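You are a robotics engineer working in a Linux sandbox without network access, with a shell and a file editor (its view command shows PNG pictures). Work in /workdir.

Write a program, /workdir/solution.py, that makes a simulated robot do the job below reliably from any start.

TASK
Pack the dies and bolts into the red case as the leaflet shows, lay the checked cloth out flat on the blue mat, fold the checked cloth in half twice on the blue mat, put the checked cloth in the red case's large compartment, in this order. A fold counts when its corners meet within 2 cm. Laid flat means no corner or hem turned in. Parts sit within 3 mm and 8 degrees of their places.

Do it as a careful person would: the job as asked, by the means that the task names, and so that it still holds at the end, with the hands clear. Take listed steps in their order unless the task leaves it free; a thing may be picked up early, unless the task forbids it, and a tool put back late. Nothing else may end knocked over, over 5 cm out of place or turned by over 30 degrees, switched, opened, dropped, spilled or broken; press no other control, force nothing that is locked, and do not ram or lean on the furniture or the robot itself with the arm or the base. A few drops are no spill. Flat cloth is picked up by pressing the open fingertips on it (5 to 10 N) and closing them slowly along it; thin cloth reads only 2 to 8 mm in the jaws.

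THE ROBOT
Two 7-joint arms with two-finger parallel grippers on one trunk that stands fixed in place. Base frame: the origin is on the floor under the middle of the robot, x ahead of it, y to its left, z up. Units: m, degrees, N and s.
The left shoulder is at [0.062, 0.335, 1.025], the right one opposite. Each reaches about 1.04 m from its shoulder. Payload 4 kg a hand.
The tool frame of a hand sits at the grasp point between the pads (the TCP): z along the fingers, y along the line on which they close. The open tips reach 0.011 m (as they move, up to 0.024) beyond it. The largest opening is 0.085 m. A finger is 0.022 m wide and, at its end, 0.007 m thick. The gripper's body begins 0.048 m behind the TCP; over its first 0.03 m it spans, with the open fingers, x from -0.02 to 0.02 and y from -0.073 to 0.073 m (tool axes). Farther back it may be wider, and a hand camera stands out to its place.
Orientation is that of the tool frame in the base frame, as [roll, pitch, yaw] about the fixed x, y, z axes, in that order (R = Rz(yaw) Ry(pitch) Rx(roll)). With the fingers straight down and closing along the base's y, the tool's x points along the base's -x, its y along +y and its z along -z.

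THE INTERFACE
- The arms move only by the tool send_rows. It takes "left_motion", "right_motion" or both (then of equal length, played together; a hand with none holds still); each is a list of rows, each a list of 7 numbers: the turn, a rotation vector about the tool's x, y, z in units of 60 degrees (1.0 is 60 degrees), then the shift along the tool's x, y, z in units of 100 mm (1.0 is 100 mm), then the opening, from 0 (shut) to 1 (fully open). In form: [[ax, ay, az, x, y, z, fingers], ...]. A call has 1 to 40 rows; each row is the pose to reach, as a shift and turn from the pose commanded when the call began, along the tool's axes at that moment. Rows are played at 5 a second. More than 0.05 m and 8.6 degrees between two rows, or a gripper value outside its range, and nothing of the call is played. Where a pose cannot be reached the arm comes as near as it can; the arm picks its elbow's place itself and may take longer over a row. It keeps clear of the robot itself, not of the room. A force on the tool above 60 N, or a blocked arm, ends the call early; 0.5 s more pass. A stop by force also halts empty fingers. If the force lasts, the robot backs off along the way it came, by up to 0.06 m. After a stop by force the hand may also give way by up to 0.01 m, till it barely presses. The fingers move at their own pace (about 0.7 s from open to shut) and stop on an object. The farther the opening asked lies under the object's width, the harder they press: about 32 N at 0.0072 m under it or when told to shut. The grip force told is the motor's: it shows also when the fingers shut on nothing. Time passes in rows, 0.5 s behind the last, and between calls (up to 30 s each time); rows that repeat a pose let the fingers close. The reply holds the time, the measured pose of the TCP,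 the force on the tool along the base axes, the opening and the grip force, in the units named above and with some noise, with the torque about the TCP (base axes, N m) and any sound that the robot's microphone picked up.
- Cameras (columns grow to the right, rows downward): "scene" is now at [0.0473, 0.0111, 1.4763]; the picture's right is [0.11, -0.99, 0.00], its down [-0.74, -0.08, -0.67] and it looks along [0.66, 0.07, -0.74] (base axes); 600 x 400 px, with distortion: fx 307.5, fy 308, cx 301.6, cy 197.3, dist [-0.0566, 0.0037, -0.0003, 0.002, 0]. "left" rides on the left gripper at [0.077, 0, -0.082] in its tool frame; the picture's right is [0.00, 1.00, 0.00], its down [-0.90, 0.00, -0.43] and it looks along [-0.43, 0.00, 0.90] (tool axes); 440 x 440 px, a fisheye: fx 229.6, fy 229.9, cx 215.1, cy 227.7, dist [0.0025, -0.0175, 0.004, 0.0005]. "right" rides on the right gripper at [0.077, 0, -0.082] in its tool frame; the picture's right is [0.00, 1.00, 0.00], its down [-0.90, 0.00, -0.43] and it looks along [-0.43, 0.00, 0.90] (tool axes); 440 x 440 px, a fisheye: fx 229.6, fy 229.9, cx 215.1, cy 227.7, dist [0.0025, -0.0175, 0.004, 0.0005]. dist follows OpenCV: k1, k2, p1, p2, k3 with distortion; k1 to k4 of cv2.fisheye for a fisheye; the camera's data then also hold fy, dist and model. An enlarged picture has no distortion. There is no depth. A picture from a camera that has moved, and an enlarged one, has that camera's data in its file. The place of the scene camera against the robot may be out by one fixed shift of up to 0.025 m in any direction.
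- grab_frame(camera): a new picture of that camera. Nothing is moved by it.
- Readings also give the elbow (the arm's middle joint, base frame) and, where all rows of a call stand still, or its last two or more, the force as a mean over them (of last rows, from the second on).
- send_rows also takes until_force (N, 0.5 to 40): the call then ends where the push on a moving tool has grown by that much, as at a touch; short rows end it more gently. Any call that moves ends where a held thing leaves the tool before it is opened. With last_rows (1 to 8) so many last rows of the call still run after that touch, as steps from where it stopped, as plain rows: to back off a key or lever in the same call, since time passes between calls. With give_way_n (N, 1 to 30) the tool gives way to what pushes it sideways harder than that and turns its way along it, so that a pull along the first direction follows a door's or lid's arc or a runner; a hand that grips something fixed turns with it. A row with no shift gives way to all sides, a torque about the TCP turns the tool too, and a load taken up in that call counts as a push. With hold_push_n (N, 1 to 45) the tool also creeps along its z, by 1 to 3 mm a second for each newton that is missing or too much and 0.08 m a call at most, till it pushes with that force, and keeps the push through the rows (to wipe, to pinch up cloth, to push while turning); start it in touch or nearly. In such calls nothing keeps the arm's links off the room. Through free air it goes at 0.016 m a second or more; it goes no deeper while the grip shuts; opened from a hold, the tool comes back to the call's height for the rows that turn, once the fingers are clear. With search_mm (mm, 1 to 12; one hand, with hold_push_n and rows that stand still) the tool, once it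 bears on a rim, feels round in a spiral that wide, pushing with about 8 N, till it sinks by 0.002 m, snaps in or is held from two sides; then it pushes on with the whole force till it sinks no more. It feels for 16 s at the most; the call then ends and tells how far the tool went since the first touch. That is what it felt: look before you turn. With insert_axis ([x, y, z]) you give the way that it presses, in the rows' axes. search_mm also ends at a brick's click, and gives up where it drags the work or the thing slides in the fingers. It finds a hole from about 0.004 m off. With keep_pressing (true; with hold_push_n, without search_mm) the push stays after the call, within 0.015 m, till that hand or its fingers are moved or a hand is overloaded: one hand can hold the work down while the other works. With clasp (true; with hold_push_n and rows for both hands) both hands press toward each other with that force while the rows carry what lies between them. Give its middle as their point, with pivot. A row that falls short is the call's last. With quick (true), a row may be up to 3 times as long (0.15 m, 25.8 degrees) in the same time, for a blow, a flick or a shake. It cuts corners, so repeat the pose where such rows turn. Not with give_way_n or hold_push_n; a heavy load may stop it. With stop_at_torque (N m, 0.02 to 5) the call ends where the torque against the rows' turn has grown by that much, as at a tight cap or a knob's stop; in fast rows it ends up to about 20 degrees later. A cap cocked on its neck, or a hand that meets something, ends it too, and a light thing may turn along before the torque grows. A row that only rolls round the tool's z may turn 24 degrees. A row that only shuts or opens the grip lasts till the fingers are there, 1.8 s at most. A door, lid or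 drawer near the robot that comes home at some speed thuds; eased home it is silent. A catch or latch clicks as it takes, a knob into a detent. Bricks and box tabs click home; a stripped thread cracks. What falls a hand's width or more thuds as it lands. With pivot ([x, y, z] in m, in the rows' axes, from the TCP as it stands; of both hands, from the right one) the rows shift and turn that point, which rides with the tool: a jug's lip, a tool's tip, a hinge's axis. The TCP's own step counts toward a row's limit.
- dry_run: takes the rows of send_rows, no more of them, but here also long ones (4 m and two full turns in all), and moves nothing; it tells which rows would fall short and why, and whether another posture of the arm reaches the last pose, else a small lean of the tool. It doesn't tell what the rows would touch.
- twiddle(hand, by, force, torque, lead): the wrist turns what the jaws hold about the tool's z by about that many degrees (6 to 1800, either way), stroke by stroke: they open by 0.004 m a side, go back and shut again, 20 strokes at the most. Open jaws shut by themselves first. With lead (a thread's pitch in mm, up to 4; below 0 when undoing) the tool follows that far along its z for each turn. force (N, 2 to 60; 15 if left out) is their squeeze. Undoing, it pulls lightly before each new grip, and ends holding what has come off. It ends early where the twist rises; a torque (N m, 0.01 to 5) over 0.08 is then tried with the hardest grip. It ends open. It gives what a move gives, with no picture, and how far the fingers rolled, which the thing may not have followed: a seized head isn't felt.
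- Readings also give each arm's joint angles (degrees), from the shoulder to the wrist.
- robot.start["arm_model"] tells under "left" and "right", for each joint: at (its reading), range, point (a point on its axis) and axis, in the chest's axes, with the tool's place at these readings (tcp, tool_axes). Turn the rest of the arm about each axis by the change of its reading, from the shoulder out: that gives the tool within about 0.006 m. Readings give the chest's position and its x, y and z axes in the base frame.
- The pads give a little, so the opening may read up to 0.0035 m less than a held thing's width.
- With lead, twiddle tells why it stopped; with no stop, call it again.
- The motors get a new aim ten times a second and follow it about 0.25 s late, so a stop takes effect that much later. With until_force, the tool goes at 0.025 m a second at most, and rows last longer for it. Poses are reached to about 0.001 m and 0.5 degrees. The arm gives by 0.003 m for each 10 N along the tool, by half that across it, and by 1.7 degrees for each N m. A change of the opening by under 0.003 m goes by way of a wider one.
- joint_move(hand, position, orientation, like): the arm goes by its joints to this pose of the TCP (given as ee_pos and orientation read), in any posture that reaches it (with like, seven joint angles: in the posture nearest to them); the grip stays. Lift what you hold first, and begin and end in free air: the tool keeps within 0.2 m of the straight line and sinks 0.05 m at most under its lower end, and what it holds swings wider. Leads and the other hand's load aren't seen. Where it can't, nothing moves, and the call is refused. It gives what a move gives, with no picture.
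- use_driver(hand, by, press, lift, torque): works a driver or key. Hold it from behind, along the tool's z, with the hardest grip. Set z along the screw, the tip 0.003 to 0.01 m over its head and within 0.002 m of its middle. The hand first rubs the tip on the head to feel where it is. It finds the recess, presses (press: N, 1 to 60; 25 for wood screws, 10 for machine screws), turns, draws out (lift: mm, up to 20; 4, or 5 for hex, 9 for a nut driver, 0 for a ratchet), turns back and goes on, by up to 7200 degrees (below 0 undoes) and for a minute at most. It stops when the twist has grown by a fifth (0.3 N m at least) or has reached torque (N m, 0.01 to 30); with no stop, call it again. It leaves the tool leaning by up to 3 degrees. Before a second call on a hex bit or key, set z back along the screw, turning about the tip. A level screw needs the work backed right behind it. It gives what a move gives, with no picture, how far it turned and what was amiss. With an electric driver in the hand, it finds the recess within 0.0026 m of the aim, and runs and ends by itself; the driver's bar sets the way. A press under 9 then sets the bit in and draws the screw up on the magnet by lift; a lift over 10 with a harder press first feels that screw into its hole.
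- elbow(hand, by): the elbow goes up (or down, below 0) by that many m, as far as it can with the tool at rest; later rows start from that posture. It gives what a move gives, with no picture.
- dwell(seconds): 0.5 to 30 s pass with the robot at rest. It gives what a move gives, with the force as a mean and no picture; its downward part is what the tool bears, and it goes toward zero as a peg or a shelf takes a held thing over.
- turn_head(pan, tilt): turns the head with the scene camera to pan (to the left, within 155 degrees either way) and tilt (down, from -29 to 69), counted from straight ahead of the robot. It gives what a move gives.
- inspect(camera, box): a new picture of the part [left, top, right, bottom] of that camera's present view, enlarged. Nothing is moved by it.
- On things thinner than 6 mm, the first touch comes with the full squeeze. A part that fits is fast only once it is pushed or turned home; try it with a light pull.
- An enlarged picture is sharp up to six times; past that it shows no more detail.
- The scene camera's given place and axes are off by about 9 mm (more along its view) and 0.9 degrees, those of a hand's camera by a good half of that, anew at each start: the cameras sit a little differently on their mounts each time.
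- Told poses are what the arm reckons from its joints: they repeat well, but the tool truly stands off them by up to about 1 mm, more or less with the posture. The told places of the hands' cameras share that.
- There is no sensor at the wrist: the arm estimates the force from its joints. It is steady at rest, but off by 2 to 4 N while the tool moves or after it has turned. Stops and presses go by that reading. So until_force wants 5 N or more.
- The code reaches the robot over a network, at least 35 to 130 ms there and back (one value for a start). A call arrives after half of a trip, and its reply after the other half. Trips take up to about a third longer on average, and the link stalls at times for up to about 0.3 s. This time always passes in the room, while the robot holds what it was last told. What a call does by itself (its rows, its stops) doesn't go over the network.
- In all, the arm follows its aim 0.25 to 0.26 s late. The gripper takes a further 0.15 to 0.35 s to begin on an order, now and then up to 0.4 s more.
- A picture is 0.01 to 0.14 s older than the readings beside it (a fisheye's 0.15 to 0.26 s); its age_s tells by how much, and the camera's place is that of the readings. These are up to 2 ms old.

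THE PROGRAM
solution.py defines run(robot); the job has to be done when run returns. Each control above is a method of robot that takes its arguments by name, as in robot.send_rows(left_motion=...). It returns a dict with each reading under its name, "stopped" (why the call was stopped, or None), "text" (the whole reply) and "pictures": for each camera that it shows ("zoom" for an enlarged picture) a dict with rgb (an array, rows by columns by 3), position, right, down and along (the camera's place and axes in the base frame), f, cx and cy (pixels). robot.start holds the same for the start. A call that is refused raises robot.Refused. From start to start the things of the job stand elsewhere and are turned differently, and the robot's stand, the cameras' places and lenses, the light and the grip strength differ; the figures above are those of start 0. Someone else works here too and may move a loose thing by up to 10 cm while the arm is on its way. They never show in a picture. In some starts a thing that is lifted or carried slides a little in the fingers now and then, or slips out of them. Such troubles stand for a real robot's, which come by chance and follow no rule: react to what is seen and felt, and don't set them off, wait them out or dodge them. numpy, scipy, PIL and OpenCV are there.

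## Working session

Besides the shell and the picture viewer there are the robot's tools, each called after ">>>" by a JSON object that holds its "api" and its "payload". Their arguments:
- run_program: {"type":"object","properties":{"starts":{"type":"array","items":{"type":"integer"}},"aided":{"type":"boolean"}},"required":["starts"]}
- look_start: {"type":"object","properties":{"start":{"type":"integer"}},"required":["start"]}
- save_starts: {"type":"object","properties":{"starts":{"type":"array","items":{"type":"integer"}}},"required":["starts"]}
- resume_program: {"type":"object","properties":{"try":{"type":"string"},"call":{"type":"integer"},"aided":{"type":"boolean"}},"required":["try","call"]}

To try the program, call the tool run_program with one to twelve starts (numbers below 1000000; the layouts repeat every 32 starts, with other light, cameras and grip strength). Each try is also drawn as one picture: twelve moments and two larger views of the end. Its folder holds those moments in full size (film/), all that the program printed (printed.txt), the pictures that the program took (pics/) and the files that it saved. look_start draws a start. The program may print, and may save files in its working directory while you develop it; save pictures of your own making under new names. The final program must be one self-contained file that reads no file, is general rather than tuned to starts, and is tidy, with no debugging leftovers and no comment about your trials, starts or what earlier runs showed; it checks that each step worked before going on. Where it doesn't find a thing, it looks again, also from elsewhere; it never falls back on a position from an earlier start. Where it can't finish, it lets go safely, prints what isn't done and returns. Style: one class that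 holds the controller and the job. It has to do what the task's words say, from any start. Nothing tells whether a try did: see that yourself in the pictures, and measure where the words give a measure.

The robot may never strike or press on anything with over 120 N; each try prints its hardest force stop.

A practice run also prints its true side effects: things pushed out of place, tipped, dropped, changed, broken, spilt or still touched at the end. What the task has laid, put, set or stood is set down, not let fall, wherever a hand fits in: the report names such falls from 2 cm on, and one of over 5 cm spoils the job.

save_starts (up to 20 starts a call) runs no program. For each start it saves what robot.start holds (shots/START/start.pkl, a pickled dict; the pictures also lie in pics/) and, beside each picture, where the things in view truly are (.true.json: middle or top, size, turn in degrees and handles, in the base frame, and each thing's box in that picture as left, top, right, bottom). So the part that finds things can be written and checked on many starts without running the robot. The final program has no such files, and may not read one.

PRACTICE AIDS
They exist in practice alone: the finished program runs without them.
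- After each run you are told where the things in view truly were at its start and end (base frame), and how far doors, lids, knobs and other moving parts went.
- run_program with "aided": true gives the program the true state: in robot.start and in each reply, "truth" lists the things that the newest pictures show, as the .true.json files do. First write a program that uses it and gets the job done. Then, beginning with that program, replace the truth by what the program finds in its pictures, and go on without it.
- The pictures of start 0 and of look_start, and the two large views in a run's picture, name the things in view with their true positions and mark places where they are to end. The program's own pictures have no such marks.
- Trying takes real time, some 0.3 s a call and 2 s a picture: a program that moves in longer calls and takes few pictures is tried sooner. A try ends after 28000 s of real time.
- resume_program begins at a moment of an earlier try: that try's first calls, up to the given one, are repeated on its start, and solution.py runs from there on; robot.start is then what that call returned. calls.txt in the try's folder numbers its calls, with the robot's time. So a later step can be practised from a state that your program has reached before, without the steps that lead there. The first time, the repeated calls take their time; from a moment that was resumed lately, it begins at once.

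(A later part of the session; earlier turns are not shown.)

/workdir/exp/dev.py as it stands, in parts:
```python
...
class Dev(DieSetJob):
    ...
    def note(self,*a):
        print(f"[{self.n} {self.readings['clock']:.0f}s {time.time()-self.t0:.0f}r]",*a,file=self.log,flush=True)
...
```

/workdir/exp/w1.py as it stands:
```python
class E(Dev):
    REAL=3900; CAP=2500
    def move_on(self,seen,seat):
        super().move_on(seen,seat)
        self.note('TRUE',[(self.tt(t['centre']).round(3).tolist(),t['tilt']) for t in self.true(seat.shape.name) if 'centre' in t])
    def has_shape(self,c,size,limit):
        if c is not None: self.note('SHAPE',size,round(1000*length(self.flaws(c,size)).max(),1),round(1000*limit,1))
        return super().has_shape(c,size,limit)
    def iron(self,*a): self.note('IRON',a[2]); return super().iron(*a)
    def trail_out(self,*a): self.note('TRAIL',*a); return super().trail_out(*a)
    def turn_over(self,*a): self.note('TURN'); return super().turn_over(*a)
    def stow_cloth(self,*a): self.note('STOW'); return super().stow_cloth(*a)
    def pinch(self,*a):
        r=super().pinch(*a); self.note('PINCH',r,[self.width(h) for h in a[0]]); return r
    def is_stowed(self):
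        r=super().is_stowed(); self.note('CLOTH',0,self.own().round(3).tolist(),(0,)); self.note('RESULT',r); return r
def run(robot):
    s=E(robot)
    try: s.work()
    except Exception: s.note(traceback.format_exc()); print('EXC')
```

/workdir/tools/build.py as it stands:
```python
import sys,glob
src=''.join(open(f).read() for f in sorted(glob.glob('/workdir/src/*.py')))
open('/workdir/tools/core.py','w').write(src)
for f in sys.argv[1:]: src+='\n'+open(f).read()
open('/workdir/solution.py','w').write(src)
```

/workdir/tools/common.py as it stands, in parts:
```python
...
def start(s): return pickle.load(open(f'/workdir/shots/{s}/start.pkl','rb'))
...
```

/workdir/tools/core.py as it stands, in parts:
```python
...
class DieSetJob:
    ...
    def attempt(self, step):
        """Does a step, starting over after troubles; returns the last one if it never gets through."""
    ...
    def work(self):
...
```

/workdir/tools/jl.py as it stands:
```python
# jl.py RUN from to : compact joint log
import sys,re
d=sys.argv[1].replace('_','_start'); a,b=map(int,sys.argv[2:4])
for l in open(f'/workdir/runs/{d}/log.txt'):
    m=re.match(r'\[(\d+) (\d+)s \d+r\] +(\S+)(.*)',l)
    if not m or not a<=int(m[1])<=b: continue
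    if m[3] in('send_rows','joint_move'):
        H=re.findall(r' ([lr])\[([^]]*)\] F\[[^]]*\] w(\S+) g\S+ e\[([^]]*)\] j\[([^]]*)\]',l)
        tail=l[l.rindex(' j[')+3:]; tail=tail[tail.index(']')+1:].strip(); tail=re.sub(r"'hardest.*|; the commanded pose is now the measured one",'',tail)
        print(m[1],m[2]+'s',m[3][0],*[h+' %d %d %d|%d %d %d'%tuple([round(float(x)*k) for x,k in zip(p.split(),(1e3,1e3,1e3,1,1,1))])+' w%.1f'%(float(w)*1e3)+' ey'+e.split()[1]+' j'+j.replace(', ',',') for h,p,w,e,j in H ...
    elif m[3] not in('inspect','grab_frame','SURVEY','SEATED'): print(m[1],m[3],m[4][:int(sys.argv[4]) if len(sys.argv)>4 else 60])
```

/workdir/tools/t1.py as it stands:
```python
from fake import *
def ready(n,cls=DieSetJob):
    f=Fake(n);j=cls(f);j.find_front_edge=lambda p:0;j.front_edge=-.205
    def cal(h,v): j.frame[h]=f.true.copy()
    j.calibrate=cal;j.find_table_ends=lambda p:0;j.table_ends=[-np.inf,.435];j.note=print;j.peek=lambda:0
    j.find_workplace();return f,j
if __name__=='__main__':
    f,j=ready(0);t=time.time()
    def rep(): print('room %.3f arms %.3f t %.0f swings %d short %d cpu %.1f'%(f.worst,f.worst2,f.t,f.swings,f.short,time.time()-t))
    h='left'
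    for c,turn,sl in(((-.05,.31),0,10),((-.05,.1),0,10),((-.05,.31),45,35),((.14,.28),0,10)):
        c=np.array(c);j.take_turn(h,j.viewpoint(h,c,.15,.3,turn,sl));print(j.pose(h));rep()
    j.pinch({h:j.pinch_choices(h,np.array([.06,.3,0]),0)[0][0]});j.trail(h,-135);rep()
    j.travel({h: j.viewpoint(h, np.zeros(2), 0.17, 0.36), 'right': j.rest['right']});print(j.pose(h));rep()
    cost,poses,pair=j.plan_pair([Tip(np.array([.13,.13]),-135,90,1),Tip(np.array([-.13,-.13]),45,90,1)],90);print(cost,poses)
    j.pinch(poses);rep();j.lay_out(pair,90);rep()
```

View /workdir/view/a.png

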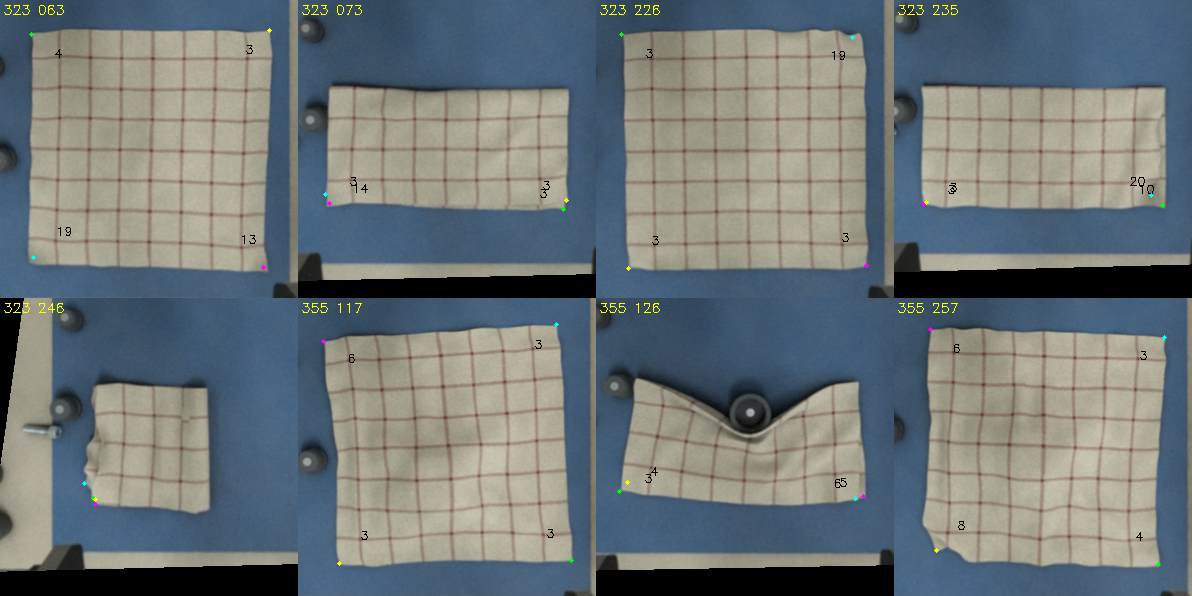

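```bash
cd /workdir; cat > exp/w2.py <<'E'
LAST=[]
class C(E):
    REAL=3700
    def plan_scoop(self,edge,inward,tilt,points,leans): return super().plan_scoop(edge,inward,tilt,points,leans*(.4,.9)[self.k%2])
    def look_at_cloth(self,*a):
        c=super().look_at_cloth(*a); LAST[:]=[c]; return c
    def square_up(self,c,corner):
        r=super().square_up(c,corner)
        if r is None and self.has_shape(LAST[0],(.5,.5),.025): self.note('TROUBLE','forced'); return LAST[0]
        return r
def run(robot):
    s=C(robot); s.k=int(re.search(r'start(\d+)',os.getcwd())[1])//32
    try:
        s.work()
        while len(s.packed)==8: s.attempt(s.put_cloth_away)
    except TimeoutError: pass
    except Exception: s.note(traceback.format_exc()); print('EXC')
E
python3 tools/build.py exp/dev.py exp/w1.py exp/w2.py; python3 -c "import solution"; grep -n "self.sweep\|self.rehearse" src/*.py | cut -c1-140; cd tools; timeout 500 python3 t36.py 12 | tail -12 | cut -c1-200; grep -n "TROUBLE" ../runs/053_start323/log.txt | cut -c1-200
```

```text
src/10_arm.py:189:            balls, room, forfeit = self.sweep(hand, starts[-1], [now, *paths.get(hand, [])])
src/10_arm.py:287:            rehearsed.append((*self.rehearse(ways), ways))
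12 8 moves 12 packed 8 348s cpu32 room14 arms21 sw8 short0 flip9
224:[146 454s 1388r] TROUBLE an arm is held up (the arm keeps falling short)
```

```bash
cd /workdir/tools; cat t36.py | cut -c1-220; python3 jl.py 053_323 131 147 210
```

```text
# offline kinematics of the parts stage
from t1 import *
import sys
def parts(n):
    f,j=ready(n); j.case=np.array([-.005,-.305,0,0]); j.packer=j.nearest_hand(j.in_case((.09,0))); notes=[]
    j.note=lambda *a:notes.append('%s%s'%(a[0],[float(x) for x in a[1:]])) if a[0]=='TIGHT' else notes.append(a[0]) if 'no plan' in a[0] else 0
    tt=lambda p:j.to_table('left',p,np.eye(3))[0]
    for t in truth(n):
        sh=[s for s in SHAPES if s.name in t['name'] and 'centre' in t and 'case' not in t['name']]
        if sh:
            c=tt(t['centre'])[:2]; ax=UP if t['tilt']<30 else j.resting_axes(sh[0])[5]
            j.loose.append(Sighting(sh[0],j.resting_bases(sh[0],ax,c),ax,1))
        if t['name']=='checked cloth': j.heap=level_grid(tt(t['centre']),.04,.01).reshape(-1,2)
    j.identify=lambda p,s:s; j.check_hold=lambda h,s:s; j.fit_case=lambda *a:.6; j.is_seated=lambda *a:True; j.holds=lambda *a:True; j.close_up=j.enlarge=lambda *a:0
    j.check_case=lambda:j.look_twice(j.in_case((.09,0))[:2],.11)
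    uf=j.unflip; j.unflip=lambda h:(notes.append('unflip'),uf(h))
    return f,j,notes
for n in map(int,sys.argv[1:] if __name__=='__main__' else []):
    f,j,notes=parts(n); t0=time.time(); k=0; print(n,len(j.loose),end=' ')
    try:
        j.check_case(); [j.look_twice(s,.15) for s in SEARCH_SPOTS[:3]]
        for seat in SEATS:
            while seat not in j.packed and (c:=[s for s in j.loose if s.shape==seat.shape]) and k<16: j.move_on(c[0],seat); k+=1; j.setbacks+=1
        j.retreat()
    except RuntimeError as e: notes.append('<<%s>>'%e)
    print('moves',k,'packed',len(j.packed),'%ds cpu%d room%d arms%d sw%d short%d flip%d'%(f.t,time.time()-t0,1e3*f.worst,1e3*f.worst2,f.swings,f.short,f.flip),*notes,flush=True)
131 CLOTH  0.0249 [[0.008, 0.003, 0.003], [-0.153, 0.154, 0.003], [0.045, 0.147, 0.024], [0.111, 0.058, 0.003]] (0.34, 0.768)
131 PAIR  0.8392751481363582 202.13465137978244 180 [array([-0.1265,  0.145 ]), array([0.004 , 0.0367])] [array([46.5305, 30.    ]), array([ 46.5305, -12.    ])]
132 422s s l -136 135 32|46 30 0 w29.4 ey0.03 j73,71,34,49,-6,50,-63 r 8 41 32|47 -12 0 w30.1 ey0. j3,55,25,76,-19,64,26 
133 426s s l -122 130 29|47 30 0 w1.9 ey0.04 j72,73,34,42,-6,54,-64 r -1 49 30|46 -12 0 w3.5 ey0.01 j5,55,25,77,-19,64,24 
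134 427s s l -123 128 35|47 30 0 w1.9 ey0.04 j72,73,34,42,-6,55,-63 r -4 51 36|47 -12 0 w1.6 ey0.01 j5,55,25,77,-19,65,24 
134 PINCH  True [0.0019, 0.0016]
134 CARRY  [[47, 12, -36], [81, -24, -36], [86, -24, -36]] [[47, -12, 0], [66, -12, -12], [86, -12, -12]]
135 433s s l -111 119 311|86 -24 -36 w1.9 ey0.21 j47,44,9,56,-39,50,-75 r 33 115 308|86 -12 -12 w1.6 ey-0.02 j12,40,22,51,3,90,48 
136 435s s l -127 119 310|86 -24 -36 w1.9 ey0.21 j47,41,8,61,-39,48,-73 r 49 116 309|86 -12 -12 w1.6 ey-0.02 j10,43,22,47,2,91,49 stopped in row 6 (right hand): the force on the tool changed by as much as was asked; the commanded pose now l
136 SPAN  0.16649552353371289 [0.0019, 0.0016]
136 CARRY  [[101, -24, -24], [101, -24, -24], [86, -24, -24], [86, -24, -24], [11, 36, 0]] [[86, 0, -12], [86, -12, -24], [86, -12, -12], [86, -12, 0], [86, 12, 0]]
136 TIGHT  -0.038 1
137 442s s l -119 -105 48|69 -10 -19 w1.9 ey0.08 j65,84,27,5,-38,73,-87 r 46 -112 44|86 -6 0 w1.6 ey-0.12 j-18,44,12,95,-5,44,72 {'left hand out of reach, approached as far as the arm can': 'row 25 (row 25: joint 4 at its end (1 is at the 
138 444s s l -119 -105 47|68 -9 -19 w1.9 ey0.08 j64,85,29,1,-39,75,-88 r 46 -111 44|86 -5 0 w1.6 ey-0.12 j-18,44,12,96,-5,43,72 {'left hand out of reach, approached as far as the arm can': 'row 1 (row 1: joint 4 at its end (1 is at the sh
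139 446s s l -121 -105 47|68 -9 -19 w1.9 ey0.08 j65,85,29,2,-39,76,-87 r 45 -111 43|86 -5 0 w1.6 ey-0.12 j-18,44,12,96,-5,43,72 {'left hand out of reach, approached as far as the arm can': 'row 1 (row 1: joint 4 at its end (1 is at the sh
140 447s s l -121 -104 47|67 -8 -19 w1.9 ey0.08 j65,85,31,2,-40,76,-86 r 45 -112 42|86 -4 0 w1.6 ey-0.13 j-19,44,11,96,-6,42,73 {'left hand out of reach, approached as far as the arm can': 'row 1 (row 1: joint 4 at its end (1 is at the sh
141 448s s l -122 -105 47|66 -7 -19 w1.9 ey0.08 j65,85,31,2,-40,76,-86 r 45 -112 43|86 -4 0 w1.6 ey-0.13 j-19,44,11,96,-6,42,73 {'left hand out of reach, approached as far as the arm can': 'row 1 (row 1: joint 4 at its end (1 is at the sh
142 449s s l -122 -105 46|65 -7 -19 w1.9 ey0.08 j65,85,32,1,-40,76,-85 r 45 -112 42|86 -4 0 w1.6 ey-0.13 j-19,44,11,96,-6,43,73 {'left hand out of reach, approached as far as the arm can': 'row 1 (row 1: joint 4 at its end (1 is at the sh
143 450s s l -123 -105 46|64 -6 -19 w1.9 ey0.08 j65,85,32,2,-40,76,-84 r 45 -112 42|86 -3 0 w1.6 ey-0.13 j-20,44,11,96,-6,42,74 {'left hand out of reach, approached as far as the arm can': 'row 1 (row 1: joint 4 at its end (1 is at the sh
144 451s s l -123 -104 46|64 -6 -18 w1.9 ey0.08 j66,85,32,2,-40,76,-84 r 45 -112 41|86 -3 0 w1.6 ey-0.13 j-20,44,10,96,-7,42,74 {'left hand out of reach, approached as far as the arm can': 'row 1 (row 1: joint 4 at its end (1 is at the sh
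145 453s s l -124 -104 45|63 -5 -18 w1.9 ey0.08 j66,85,33,2,-40,76,-83 r 44 -112 41|86 -2 0 w1.6 ey-0.14 j-21,43,10,97,-7,41,74 {'left hand out of reach, approached as far as the arm can': 'row 1 (row 1: joint 4 at its end (1 is at the sh
146 454s s l -124 -104 45|63 -5 -18 w1.9 ey0.07 j66,85,33,1,-40,76,-83 r 44 -112 41|86 -2 0 w1.6 ey-0.14 j-21,43,10,97,-7,41,74 {'left hand out of reach, approached as far as the arm can': 'row 1 (row 1: joint 4 at its end (1 is at the sh
146 TROUBLE  an arm is held up (the arm keeps falling short)
147 455s s l -124 -105 35|63 -5 -18 w1.9 ey0.07 j67,84,33,7,-40,73,-81 r 45 -112 32|86 -2 0 w1.6 ey-0.14 j-21,44,10,98,-7,40,74 
```

```bash
cd /workdir && wc -l src/*.py solution.py exp/w1.py exp/w2.py exp/dev.py && cat exp/w2.py && cat exp/w1.py && ls STOP 2>/dev/null
```

```text
   110 src/00_head.py
   134 src/05_helpers.py
    56 src/07_shapes.py
   318 src/10_arm.py
   254 src/20_vision.py
   212 src/30_see.py
   298 src/35_pack.py
   663 src/40_cloth.py
    39 src/90_run.py
  2174 solution.py
    20 exp/w1.py
    17 exp/w2.py
    50 exp/dev.py
  4345 total
LAST=[]
class C(E):
    REAL=3700
    def plan_scoop(self,edge,inward,tilt,points,leans): return super().plan_scoop(edge,inward,tilt,points,leans*(.4,.9)[self.k%2])
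    def look_at_cloth(self,*a):
        c=super().look_at_cloth(*a); LAST[:]=[c]; return c
    def square_up(self,c,corner):
        r=super().square_up(c,corner)
        if r is None and self.has_shape(LAST[0],(.5,.5),.025): self.note('TROUBLE','forced'); return LAST[0]
        return r
def run(robot):
    s=C(robot); s.k=int(re.search(r'start(\d+)',os.getcwd())[1])//32
    try:
        s.work()
        while len(s.packed)==8: s.attempt(s.put_cloth_away)
    except TimeoutError: pass
    except Exception: s.note(traceback.format_exc()); print('EXC')
class E(Dev):
    REAL=3900; CAP=2500
    def move_on(self,seen,seat):
        super().move_on(seen,seat)
        self.note('TRUE',[(self.tt(t['centre']).round(3).tolist(),t['tilt']) for t in self.true(seat.shape.name) if 'centre' in t])
    def has_shape(self,c,size,limit):
        if c is not None: self.note('SHAPE',size,round(1000*length(self.flaws(c,size)).max(),1),round(1000*limit,1))
        return super().has_shape(c,size,limit)
    def iron(self,*a): self.note('IRON',a[2]); return super().iron(*a)
    def trail_out(self,*a): self.note('TRAIL',*a); return super().trail_out(*a)
    def turn_over(self,*a): self.note('TURN'); return super().turn_over(*a)
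    def stow_cloth(self,*a): self.note('STOW'); return super().stow_cloth(*a)
    def pinch(self,*a):
        r=super().pinch(*a); self.note('PINCH',r,[self.width(h) for h in a[0]]); return r
    def is_stowed(self):
        r=super().is_stowed(); self.note('CLOTH',0,self.own().round(3).tolist(),(0,)); self.note('RESULT',r); return r
def run(robot):
    s=E(robot)
    try: s.work()
    except Exception: s.note(traceback.format_exc()); print('EXC')
```

```bash
cd /workdir && cat src/40_cloth.py src/90_run.py
```

```text
    # ------------------------------------------------------------------ seeing the cloth

    def look_at_cloth(self, layers=1):
        """Looks down on the mat and makes out the cloth on it; None if it is not there."""
        hand, other, middle = self.near_hand, self.far_hand, np.zeros(2)
        square_on = -self.outward(hand, middle)
        self.travel({hand: self.viewpoint(hand, middle, 0.17, 0.36, square_on),
                     other: self.rest[other]})
        picture = self.enlarge(hand, at_height(level_grid(middle, MAT_HALF, 0.01), 0))
        return self.cloth_in(picture, layers)

    def red_lines(self, rgb):
        """How much thin red lines stand out from the pale parts of a map's colours."""
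        red = np.nan_to_num(redness(rgb))
        pale = np.median(np.append(red[blueness(rgb) < -0.035], 0))
        red = np.maximum(cv2.GaussianBlur(np.maximum(red, pale - 0.015), (0, 0), 1.0), pale)
        return cv2.morphologyEx(red.astype(np.float32), cv2.MORPH_TOPHAT, disc(6))

    def heap_in(self, picture):
        """Level points, 1 cm apart, that the cloth covers in a picture.  Only its red lines tell it
        from the table."""
        ground = level_grid((0.02, 0), (MAT_HALF[0] + 0.05, 0.55), MAP_STEP)
        rgb = self.colours(picture, at_height(ground, 0.01))
        other_red = ndimage.maximum_filter(ndimage.minimum_filter(redness(rgb) > 0.15, 6), 40)
        threads = (self.red_lines(rgb) > 0.01) & (rgb.max(-1) > 60) & ~other_red
        labels = ndimage.label(threads)[0]
        threads &= (np.bincount(labels.ravel()) > 80)[labels]
        patch = largest_patch(cv2.morphologyEx(threads.astype(np.uint8), cv2.MORPH_CLOSE, disc(24)))
        return ground[::10, ::10][patch[::10, ::10]]

    def find_heap(self):
        """A spot near the middle of the cloth with room for a pinch, wherever on the table it lies."""
        known, self.heap = self.heap, self.heap[:0]
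        for spot in (known.mean(0) if len(known) else self.lost_at, *SEARCH_SPOTS, self.in_case(COMPARTMENT)[:2]):
            hand = self.nearest_hand(spot)
            self.take_turn(hand, self.viewpoint(hand, spot, 0.17, 0.32, 0, 10))
            heap = self.heap_in(self.enlarge(hand, at_height(level_grid(spot, 0.17, 0.01), 0.01)))
            if len(heap) > 30:
                room = self.clearance(at_height(heap, 0)[:, None], [0])
                return heap[np.argmin(length(heap - heap.mean(0)) + 0.7 * heap[:, X].clip(0.13) - 5 * room)]
        raise RuntimeError("the cloth is not to be found")

    def cloth_in(self, picture, layers=1):
        ground = level_grid((0, 0), MAP_HALF, MAP_STEP)
        rgb = self.colours(picture, at_height(ground, MAT_TOP + layers * LAYER))
        blue = cv2.GaussianBlur(blueness(rgb), (0, 0), 0.8)
        if (blue <= 0.1).sum() < 2000:
            return None
        level = 0.35 * np.median(blue[blue > 0.15]) + 0.65 * np.median(blue[blue <= 0.1])
        mask = cv2.morphologyEx((blue < level).astype(np.uint8), cv2.MORPH_OPEN, disc(1))
        mask = ndimage.binary_fill_holes(largest_patch(mask)).astype(np.uint8)
        contour = cv2.findContours(mask, cv2.RETR_EXTERNAL, cv2.CHAIN_APPROX_NONE)[0][0][:, 0]
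        outline = ground[contour[:, 1], contour[:, 0]]
        area = cv2.contourArea(outline.astype(np.float32), oriented=True)
        outline = ndimage.gaussian_filter1d(outline[::1 if area > 0 else -1], 1.2, 0, mode="wrap")
        depth = ndimage.distance_transform_edt(np.pad(mask, 1), MAP_STEP)[1:-1, 1:-1]
        cloth = Cloth(depth.astype(np.float32), self.red_lines(rgb), outline, abs(area), [])
        return cloth._replace(tips=self.tips_of(cloth))

    def tips_of(self, cloth):
        """The places where the outline turns sharply."""
        outline = cloth.outline
        ahead = bearing(np.roll(outline, -14, axis=0) - outline)
        turn = wrap(ahead - bearing(outline - np.roll(outline, 14, axis=0)))
        tips = []
        peaks = (turn > 30) & (turn >= ndimage.maximum_filter1d(turn, 29, mode="wrap"))
        for index in np.flatnonzero(peaks):
            near = np.roll(outline, -index, axis=0)
            if any(length(tip.point - near[0]) < 0.01 for tip in tips):
                continue
            first, last = bearing(near[22] - near[4]), bearing(near[-22] - near[-4])
            angle = (last - first) % 360
            tip = Tip(near[0], first + angle / 2, angle, False)
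            tips.append(tip._replace(corner=self.is_corner(cloth, tip)))
        return tips

    def is_corner(self, cloth, tip):
        """Tells the cloth's own corners from the ends of folds: no red line runs close by them."""
        strong = np.percentile(cloth.lines[cloth.depth > 0], 92)
        lines = level_grid((0, 0), MAP_HALF, MAP_STEP)[(cloth.lines > 0.55 * strong) & (cloth.depth > 0.0015)]
        return bool(tip.angle < 125 and (length(lines - tip.point) < 0.0155).sum() < 6)

    def four_corners(self, cloth):
        """The points of the outline that reach farthest into its bounding rectangle's corners."""
        angle = cv2.minAreaRect(cloth.outline.astype(np.float32))[2]
        return cloth.outline[np.argmax(turned(CORNERS, wrap(angle, 90)) @ cloth.outline.T, axis=1)]

    def flaws(self, cloth, size):
        """The steps from the rim of the best fitting rectangle, of a given size, to the outline."""
        half = np.multiply(size, CLOTH_SIDE / 2)
        start = [*cloth.outline.mean(0), wrap(cv2.minAreaRect(cloth.outline.astype(np.float32))[2], 90)]
        place = least_squares(lambda at: (np.abs(turned(cloth.outline - at[:2], -at[2])) - half).max(1),
                              start, x_scale=(1, 1, 400)).x
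        corners = turned(half * CORNERS, place[2]) + place[:2]
        rim = np.linspace(corners, np.roll(corners, 1, axis=0), 100).reshape(-1, 2)
        steps = cloth.outline - rim[:, None]
        return np.vstack([steps[np.arange(len(rim)), length(steps).argmin(1)],
                          steps[length(steps).argmin(0), np.arange(len(cloth.outline))]])

    def has_shape(self, cloth, size, limit):
        return cloth is not None and length(self.flaws(cloth, size)).max() < limit

    def middle_lines(self, cloth):
        """The two lines that halve the cloth: from its left to its right edge, and near to far."""
        corners = self.four_corners(cloth)
        middles = (corners + np.roll(corners, -1, axis=0)) / 2
        lines = [first + np.linspace(-0.2, 1.2, 500)[:, None] * (last - first)
                 for first, last in (middles[::2], middles[1::2])]
        return [line[on_map(cloth.depth, line) > 0.0005][[0, -1]] for line in lines]

    def on_red_line(self, cloth, ends):
        """The ends of a line across the cloth, each moved sideways onto the nearest red line."""
        inward = unit(ends[::-1] - ends)
        shifts = np.outer(np.arange(-0.014, 0.014, 0.0005), turned(inward[0], 90))
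        stretches = ends + np.arange(0.006, 0.028, 0.001)[:, None, None] * inward
        return ends + shifts[on_map(cloth.lines, stretches + shifts[:, None, None]).mean(1).argmax(0)]

    # ------------------------------------------------------------------ holding the cloth

    def cheapest(self, hand, poses, costs, count=40):
        """The cheapest usable ones of rows of poses, with their costs.  A stretched arm costs extra."""
        wrists = poses[:, :3] - WRIST_BACK * tool_axes(poses)[:, :, 2]
        costs = costs + 1000 * np.maximum(length(wrists - self.shoulder(hand)) - EASY_REACH, 0)
        found = []
        for batch in np.array_split(np.argsort(costs), len(costs) // 150 + 1):
            found.extend(batch[self.usable(hand, poses[batch])])
            if len(found) >= count:
                break
        found = np.array(found[:3 * count], int)
        return poses[found], costs[found]

    def touch_choices(self, hand, spots, headings, costs, gap, pitches=LEANS, turn=0.0):
        """Poses with the fingertips on the mat, given a spot and a cost for each of some headings.

        Those are dear in which the wrist could not make a turn that is to follow."""
        index, pitches = combinations(range(len(headings)), pitches).astype(int).T
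        spots = np.broadcast_to(spots, (len(headings), 2))[index]
        headings, costs = np.array(headings)[index], np.broadcast_to(costs, len(headings))[index]
        poses = touching(at_height(spots, MAT_TOP), headings, pitches, 0, gap)
        wound = wrap(headings - self.outward(hand, spots))
        costs = costs + 0.1 * np.abs(wound) + 2 * np.maximum(np.abs(wound + turn) - 135, 0)
        return self.cheapest(hand, poses, costs + 0.8 * np.abs(pitches))

    def spot_choices(self, hand, spot, gap, pitches=LEANS):
        """Poses with the fingertips on one spot of the mat, turned any way."""
        headings = self.outward(hand, spot) + np.arange(-90, 91, 15.0)
        return self.touch_choices(hand, spot, headings, 0, gap, pitches)

    def tip_choices(self, hand, cloth, point, heading, gap, turn):
        """Poses for a pinch as near to a point as leaves both fingertips well on the cloth."""
        headings = heading + np.arange(-180, 180, 15.0)
        near = level_grid(point, 0.06, 0.002).reshape(-1, 2)
        ahead, aside = direction(headings)[:, None], direction(headings + 90)[:, None]
        depth = np.min([on_map(cloth.depth, near + side * offset) for side in (1, -1)
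                        for offset in (aside * (gap / 2 + 0.004), ahead * 0.015)], axis=0)
        off = length(near - point) + 10 * np.maximum(gap / 4 - depth, 0)
        costs = 0.8 * np.abs(wrap(headings - heading, 180)) + 1000 * off.min(1)
        return self.touch_choices(hand, near[off.argmin(1)], headings, costs, gap, turn=turn)

    def hold_choices(self, hand, point, heading, pitch):
        """Poses that hold the cloth at a point, the less turned from the given angles the better."""
        turns, pitches, rolls = combinations(np.arange(-120, 121, 15), np.arange(-24, 66, 12),
                                             np.arange(-48, 49, 12)).T
        poses = touching(point, heading + turns, pitches, rolls, 0)
        poses[:, Z] += 0.008 * np.abs(np.sin(np.radians(rolls)))
        costs = (2 * turns ** 2 + (pitches - pitch) ** 2 + (1.2 if point[Z] > 0.005 else 100) * rolls ** 2) / 50
        unwound = np.abs(poses[:, HEADING] - self.outward(hand, point)) < 150
        return self.cheapest(hand, poses[unwound], costs[unwound])

    def pair_up(self, choices, margin=0.016):
        """The cheapest poses, one from each hand's choices, that keep the arms apart."""
        if not all(len(poses) for poses, _ in choices.values()):
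            return None, np.inf
        if len(choices) == 1:
            (hand, (poses, costs)), = choices.items()
            return {hand: poses[0]}, costs[0]
        balls = {hand: self.arm_balls(hand, self.postures(hand, poses)[0], poses)
                 for hand, (poses, _) in choices.items()}
        cost = choices["left"][1][:, None] + choices["right"][1]
        for batch in np.array_split(np.argsort(cost, axis=None), cost.size // 300 + 1):
            left, right = np.unravel_index(batch, cost.shape)
            apart = self.arms_clearance(balls["left"][left], balls["right"][right]) > margin
            if apart.any():
                left, right = left[apart][0], right[apart][0]
                poses = choices["left"][0][left], choices["right"][0][right]
                return dict(zip(HANDS, poses)), cost[left, right]
        return None, np.inf

    def handiest(self, choices):
        """Of both hands' choices the cheapest pose, by its hand."""
        hands = [hand for hand in HANDS if len(choices[hand][0])]
        if not hands:
            raise RuntimeError("the cloth is out of reach")
        hand = min(hands, key=lambda hand: choices[hand][1][0])
        return {hand: choices[hand][0][0]}

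    def has_hold(self, hand):
        return self.gap[hand] == 0 and self.width(hand) > 0.0009

    def hover_over(self, poses):
        """Takes hands to just above the poses, an idle hand out of the way; returns where they are."""
        hover = {hand: changed(pose, -tool_axes(pose)[:, 2] * 0.005) for hand, pose in poses.items()}
        self.travel({**self.rest, **hover}, 0.09)
        return hover

    def pinch(self, poses, toward=None, push=8):
        """Presses open fingertips on the cloth and shuts them slowly; True if all have cloth.

        A fingertip on the side of the given point stays where it is, so as not to pull there."""
        hover = self.hover_over(poses)
        ways = {}
        for hand, pose in hover.items():
            closing = direction(pose[HEADING] + 90)
            share = 0 if toward is None else closing @ unit(toward - fingertips(pose)[:2])
            gaps = np.interp(range(11), (4, 9), (pose[GAP], 0))
            ways[hand] = [changed(pose, at_height(closing * share * (pose[GAP] - late) / 2, 0), gap=gap)
                          for late, gap in zip(gaps, gaps[1:])]
        self.move(ways, hold_push_n=push)
        self.move({hand: [changed(self.pose(hand), UP * 0.012)] * 2 for hand in poses})
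        return all(self.has_hold(hand) for hand in poses)

    def stroke(self, poses, shifts, run_ins=((0, 0),)):
        """Glides fingertips low over the cloth by their run-ins, presses, and slides them by their shifts."""
        hover = self.hover_over({hand: changed(pose, -at_height(run_in, 0))
                                 for (hand, pose), run_in in zip(poses.items(), run_ins)})
        hover = {hand: changed(pose, at_height(run_in, 0)) for (hand, pose), run_in in zip(hover.items(), run_ins)}
        if np.any(run_ins):
            self.move({hand: [pose] for hand, pose in hover.items()}, 0.01)
        self.move({hand: [pose] * 4 + [changed(pose, at_height(shift, 0))]
                   for (hand, pose), shift in zip(hover.items(), shifts)}, 0.007, hold_push_n=6)
        self.move({hand: [changed(self.pose(hand), UP * 0.04)] for hand in poses})

    def let_go(self, hands, gap=PINCH_GAP, sweep=(0, 0)):
        """Opens the hands by a gap and lifts them; a sweep on the way lays the pinched ridge over."""
        sweep = at_height(sweep, 0)
        poses = {hand: changed(self.pose(hand), sweep / 6, gap=min(self.width(hand) + gap, OPEN))
                 for hand in hands}
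        self.move({hand: [pose] * 3 + [changed(pose, sweep + UP * z) for z in (0.002, 0.04)]
                   for hand, pose in poses.items()}, 0.013)

    def undo_pinches(self, shifts, gap):
        """Lets go by pressing on the mat, opening and sliding away, which draws the ridges flat."""
        shares = np.interp(range(11), (4, 9), (0, 1))
        self.move({hand: [changed(self.pose(hand), at_height(shift * late, 0), gap=share * gap)
                          for late, share in itertools.pairwise(shares)]
                   for hand, shift in zip(HANDS, shifts)}, hold_push_n=5)
        self.move({hand: [changed(self.pose(hand), UP * 0.04)] for hand in HANDS})

    def plan_carry(self, poses, stations, turns=0.0, leans=None):
< truncated lines 250-440 >
...:
            spots = ends + 0.026 * unit(middle - ends)
            poses, cost = self.pair_up({hand: self.spot_choices(hand, spot + reaching[:2], 0.002)
                                        for hand, spot in zip(HANDS, spots)}, 0.045)
            plans.append((cost, poses, spots))
        cost, poses, spots = min(plans, key=lambda plan: plan[0])
        self.note("SMOOTH", cost, way)
        if poses:
            self.stroke({hand: changed(pose, -reaching) for hand, pose in poses.items()},
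                        way + 0.007 * unit(spots - spots.mean(0)), 0.03 * unit(spots - middle))
        return poses is not None

    def sharp_corners(self, cloth):
        """Which of the four corners show as the cloth's own, not turned in."""
        return np.array([any(tip.corner and length(tip.point - corner) < 0.015 for tip in cloth.tips)
                         for corner in self.four_corners(cloth)])

    def smoothings(self, cloth):
        """The hems by which the cloth may be drawn, and their ways; the most promising first.

        A corner that is turned in is never pressed on: that would set the kink."""
        corners, sharp = self.four_corners(cloth), self.sharp_corners(cloth)
        flaws, homeward = self.flaws(cloth, (1, 1)), CLOTH_PLACE - corners.mean(0)
        options = []
        for ends in ([0, 1], [1, 2], [2, 3], [3, 0]):
            along = unit(np.subtract(*corners[ends]))
            ahead = turned(along, 90)
            room = CLOTH_ROOM @ ahead ** 2 - ((corners[ends] - CLOTH_PLACE) @ ahead.round()).max()
            way = np.clip(room, 0.015, 0.08) * (ahead + along * np.clip(homeward @ along / 0.05, -0.3, 0.3))
            if sharp[ends].all():
                options.append((length(flaws @ ahead) * length(way) ** 0.3, corners[ends], way))
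        return [option[1:] for option in sorted(options, key=lambda option: -option[0])]

    def iron(self, corner, outward, layers):
        """Glides the fingers out over a corner that stands up, and presses it down."""
        spot, headings = corner - 0.012 * direction(outward), outward + np.arange(0, 360, 45)
        poses = self.handiest({hand: self.touch_choices(hand, spot, headings, 0, 0.006, range(-12, 55, 6))
                               for hand in HANDS})
        self.stroke({hand: changed(pose, UP * LAYER * (layers - 1)) for hand, pose in poses.items()},
                    [0.001 * direction(outward)], [0.045 * direction(outward)])

    def spread_cloth(self):
        """Lays the cloth out flat on the mat and returns it as seen.

        A curl at a corner's very tip is put up with once it has outlasted several tries."""
        gap, areas, nearly = PINCH_GAP, [], 0
        for _ in range(50):
            cloth = self.look_at_cloth()
            if cloth is None or cloth.area < 0.014:
                self.trail_out(self.find_heap())
                continue
            areas.append(cloth.area / CLOTH_SIDE ** 2)
            nearly += areas[-1] > 0.93
            sharp = self.sharp_corners(cloth).all()
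            if (areas[-1] > 0.94 and (sharp or nearly > 6)
                    and self.has_shape(cloth, (1, 1), min(0.0115 + 0.0004 * nearly, 0.02))):
                return cloth
            gaining = len(areas) < 3 or len(areas) < 5 and (sharp or areas[-1] > areas[-2] + 0.02)
            mendable = areas[-1] > 0.8 and (sharp or self.has_shape(cloth, (1, 1), 0.042))
            if not (gaining and mendable and any(self.smooth(cloth, *how) for how in self.smoothings(cloth))):
                gap = PINCH_GAP if self.spread_once(cloth, gap) else min(gap + 0.005, 0.045)
                areas = []
        raise RuntimeError("the cloth does not come to lie flat")

    # ------------------------------------------------------------------ folding and stowing

    def plan_fold(self, ends):
        """How the left and the right hand take the ends of a crease and lay it down."""
        chord = bearing(ends[0] - ends[1])
        turn = wrap(90 - chord)
        middles = self.over_edge(at_height(CREASE_PLACE, 0.007), CLOTH_SIDE / 2 - 0.013)
        stations = self.abreast(middles, 90, length(ends[0] - ends[1]) - 0.03)
        if abs(turn) > 120 or np.isinf(self.strain([at_height(ends, 0), *stations])):
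            return np.inf, None, stations, turn
        poses, cost = self.pair_up({
            hand: self.touch_choices(hand, end + 0.014 * direction(inward), (inward, inward + 180),
                                     (0, 10), PINCH_GAP, turn=turn)
            for hand, end, inward in zip(HANDS, ends, (chord + 180, chord))})
        if poses:
            cost += 0.3 * abs(turn) + self.plan_carry(poses, stations, turn)[1]
        return cost, poses, stations, turn

    def fold_by_crease(self, cloth):
        """Lifts the cloth at both ends of a middle line, so that its halves hang side by side,
        and lays it down with that crease on the far side."""
        lines = [self.on_red_line(cloth, ends) for ends in self.middle_lines(cloth)]
        plans = [self.plan_fold(ends) for line in lines for ends in (line, line[::-1])]
        cost, poses, stations, turn = min(plans, key=lambda plan: plan[0])
        if np.isinf(cost):
            raise RuntimeError("the arms cannot reach the crease")
        self.note("FOLD", cost, turn, [fingertips(p)[:2] for p in poses.values()], [p[3:5] for p in poses.values()])
        if caught := self.pinch(poses):
            left, right = (fingertips(pose) for pose in poses.values())
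            self.hoist(poses, (left + right) / 2, stations[0].mean(0), turn, length(left - right) - 0.002)
            self.carry(poses, stations, turn, step=0.025)
        self.let_go(HANDS, 0.013, (0.022 * caught, 0))

    def plan_scoop(self, edge, inward, tilt, points, leans):
        """A hand and its poses to scoop up all layers at an edge and take them through points.

        One fingertip stands flat on the cloth, the other on the mat beside it.  The leans tilt
        the hand about the edge, its wrist toward the cloth's side."""
        spot = at_height(edge + (SCOOP_GAP / 2 - 0.004) * direction(inward), MAT_TOP)
        options = itertools.product((0, -6, 6, 12), range(-18, 37, 6), (1, 0.7, 0.4), (1, -1), HANDS)
        for first, last, ease, side, hand in sorted(options, key=lambda o: 6 * abs(o[0]) + abs(o[1]) - 40 * o[2]):
            heading = [inward - 90 * side]
            way = np.vstack([touching(spot, heading, first, tilt * side, SCOOP_GAP),
                             touching(points, heading, np.linspace(first, last, len(points)), side * ease * leans, 0)])
            if self.usable(hand, way).all():
                self.note("SCOOP", hand, first, last, ease, side)
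                return hand, way
        raise RuntimeError("the cloth's edge is out of reach")

    def turn_over(self, cloth):
        """Lays the right end of the once folded cloth on its left end."""
        corners = self.four_corners(cloth)
        goal, edge = 0.42 * corners[[0, 3]] + 0.58 * corners[[1, 2]]
        ahead = unit(goal - edge)
        shares, heights, leans = np.transpose([(0.22, 0.055, 0), (0.5, 0.08, -12), (0.8, 0.055, -30),
                                               (1, 0.012, -36), (1.17, 0.03, -36)])
        points = edge + HEM * ahead + np.outer(shares, goal - edge - 2 * HEM * ahead + (0.001, 0))
        hand, way = self.plan_scoop(edge, bearing(ahead), 2.5, at_height(points, heights), leans)
        if caught := self.pinch({hand: way[0]}, goal, SCOOP_PUSH):
            self.go({hand: way[1:-1]}, step=0.025)
        self.let_go([hand], 0.014, (points[-1] - points[-2]) * caught)
        if caught:
            self.iron(corners[1], bearing(ahead) + 35, 4)

    def top_corner(self, lines, near):
        """Where a map of the red lines puts the folded cloth's uppermost corner, near left;
        None if their pattern is broken."""
        lines = np.minimum(lines, np.percentile(lines[lines > 0.3 * lines.max()], 30))
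        lines = cv2.GaussianBlur(lines, (0, 0), 1.5)
        model = combinations(LINES, np.linspace(0.014, 0.104, 30))
        model = np.vstack([model, model[:, ::-1]]) * (1, -1)
        places = level_grid(near, 0.022, 0.001).reshape(-1, 1, 2)
        models = np.array([turned(model, angle) for angle in range(-16, 17, 2)])[:, None] + places
        scores = on_map(lines, models).mean(-1)
        best = np.unravel_index(np.argmax(scores), scores.shape)
        shown = on_map(lines, models[best] + level_grid((0, 0), 0.003, 0.0015).reshape(-1, 1, 2)).max(0)
        stretches = shown.reshape(-1, 10).mean(1) / np.median(shown)
        self.note("TOP", ((places[best[1], 0] - near) * 1000).round(), np.sort(stretches)[:4].round(2))
        return places[best[1], 0] if (stretches < 0.5).sum() < 2 else None

    def square_up(self, cloth, corner):
        """Slides the upper half until its corners lie on the lower half's; returns the cloth as
        seen, or None where they do not come to meet."""
        for tries_left in (2, 1, 0):
            top = self.top_corner(cloth.lines, corner) if self.has_shape(cloth, (0.5, 0.5), 0.025) else None
            if top is None:
                break
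            off = corner[Y] - 0.003 - top[Y]
            if abs(off) < 0.006 or not tries_left:
                meet = max(length(top - corner), length(self.four_corners(cloth)[1] - corner)) < 0.014
                return cloth if meet and self.has_shape(cloth, (0.5, 0.5), 0.018) else None
            spot = corner + (0.06, -0.066 + 0.025 * np.sign(off))
            poses = self.handiest({hand: self.spot_choices(hand, spot, 0.002) for hand in HANDS})
            self.stroke({hand: changed(pose, UP * 3 * LAYER) for hand, pose in poses.items()}, [(0, off)])
            cloth = self.look_at_cloth(4)
        return None

    def fold_once(self, cloth, fold, layers):
        """Makes a fold, again while the fingers miss the cloth, and returns the cloth as seen."""
        for _ in range(3):
            fold(cloth)
            before, cloth = cloth, self.look_at_cloth(layers)
            if cloth is None or cloth.area < 0.94 * before.area:
                break
        return cloth

    def fold_twice(self, cloth):
        """Folds the flat cloth in half twice; returns it as seen, or None where a fold went wrong."""
        cloth = self.fold_once(cloth, self.fold_by_crease, 2)
        if not self.has_shape(cloth, (0.5, 1), 0.016):
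            return None
        return self.square_up(self.fold_once(cloth, self.turn_over, 4), self.four_corners(cloth)[1])

    def is_stowed(self):
        """Whether the cloth lies folded in the compartment, with the walls bare all round."""
        middle, hand = self.in_case(COMPARTMENT)[:2], self.packer
        self.take_turn(hand, self.viewpoint(hand, middle, 0.13, 0.3, -self.outward(hand, middle)))
        picture = self.enlarge(hand, at_height(level_grid(middle, 0.13, 0.01), 0.01))
        ground = level_grid((0, 0), MAP_HALF, MAP_STEP)
        rgb = self.colours(picture, self.in_case(COMPARTMENT + ground, CASE_FLOOR + 3 * LAYER))
        covered = largest_patch((redness(rgb) < 0.15) & (np.abs(ground) < 0.087).all(-1))
        covered = ndimage.binary_fill_holes(covered)
        walls = self.case_walls()[0][:, None] + at_height(level_grid((0, 0), 0.003, 0.001).reshape(-1, 2), 0)
        hidden = (redness(self.colours(picture, walls)) < 0.15).all(1).sum() * 0.002
        self.note("STOWED", covered.sum() * MAP_STEP ** 2 / CLOTH_SIDE ** 2, hidden)
        if hidden > 0.01 or not 0.2 < covered.sum() * (MAP_STEP / CLOTH_SIDE) ** 2 < 0.29:
            return False
        corner = ground[covered][np.argmax(ground[covered] @ CORNERS[1])]
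        top = self.top_corner(self.red_lines(rgb) * ndimage.binary_erosion(covered, disc(3)), corner)
        return top is not None and length(top - corner) < 0.02

    def stow_cloth(self, cloth):
        """Takes the folded cloth by its last crease and draws it over the case's wall into the
        compartment; True if it then lies there as it should."""
        asides, heights = (0.2, 0.12, 0.025, -0.02, -0.036), (0.025, 0.05, 0.05, 0.035, 0.012)
        points = self.in_case(COMPARTMENT + np.outer(asides, (0, 1)), heights)
        for _ in range(4):
            hems, crease = self.middle_lines(cloth)[0]
            hand, way = self.plan_scoop(crease, bearing(hems - crease), 2.5, points, np.zeros(5))
            if self.pinch({hand: way[0]}, hems, SCOOP_PUSH):
                way[:, HEADING] += wrap(self.case[3] - way[0, HEADING], 90)
                self.lost_at = points[2, :2]
                self.go({hand: way[1:]}, step=0.025)
                self.let_go([hand], 0.016, 0.018 * direction(self.case[3] - 90))
                return self.is_stowed()
            self.let_go([hand])
            cloth = self.look_at_cloth(4)
            if not self.has_shape(cloth, (0.5, 0.5), 0.018):
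                break
        return False

    def put_cloth_away(self):
        """Spreads, folds and stows the cloth; where a step goes wrong, it is spread out again."""
        for _ in range(8):
            cloth = self.fold_twice(self.spread_cloth())
            if cloth:
                self.check_case()
                if self.stow_cloth(cloth):
                    return
        raise RuntimeError("the cloth does not stay folded")

    # ------------------------------------------------------------------ the job

    def retreat(self):
        """Sets down whatever the hands hold, and takes them out of the way."""
        holding = {hand: self.pose(hand) for hand in HANDS if self.has_hold(hand)}
        if holding:
            self.move({hand: [changed(pose, UP * (0.008 - fingertips(pose)[Z]))]
                       for hand, pose in holding.items()}, until_force=8)
            self.let_go(holding, 0.012)
        for hand in [*self.rest] * 2:
            with contextlib.suppress(RuntimeError, self.robot.Refused):
                self.travel({hand: self.rest[hand]})

    def attempt(self, step):
        """Does a step, starting over after troubles; returns the last one if it never gets through."""
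        for _ in range(7):
            try:
                return step()
            except (RuntimeError, self.robot.Refused) as error:
                trouble = error
                self.note("TROUBLE", error)
            self.retreat()
        return trouble

    def work(self):
        steps = {"finding the mat": self.find_workplace,
                 "packing the dies and bolts": self.pack_parts,
                 "spreading, folding and stowing the cloth": self.put_cloth_away}
        for index, step in enumerate(steps.values()):
            if trouble := self.attempt(step):
                print(f"Stopped because {trouble}.  Not done: {'; '.join(list(steps)[index:])}.")
                return
        self.retreat()
        print("The parts are packed, and the cloth lies folded in the case.")


def run(robot):
    DieSetJob(robot).work()
```

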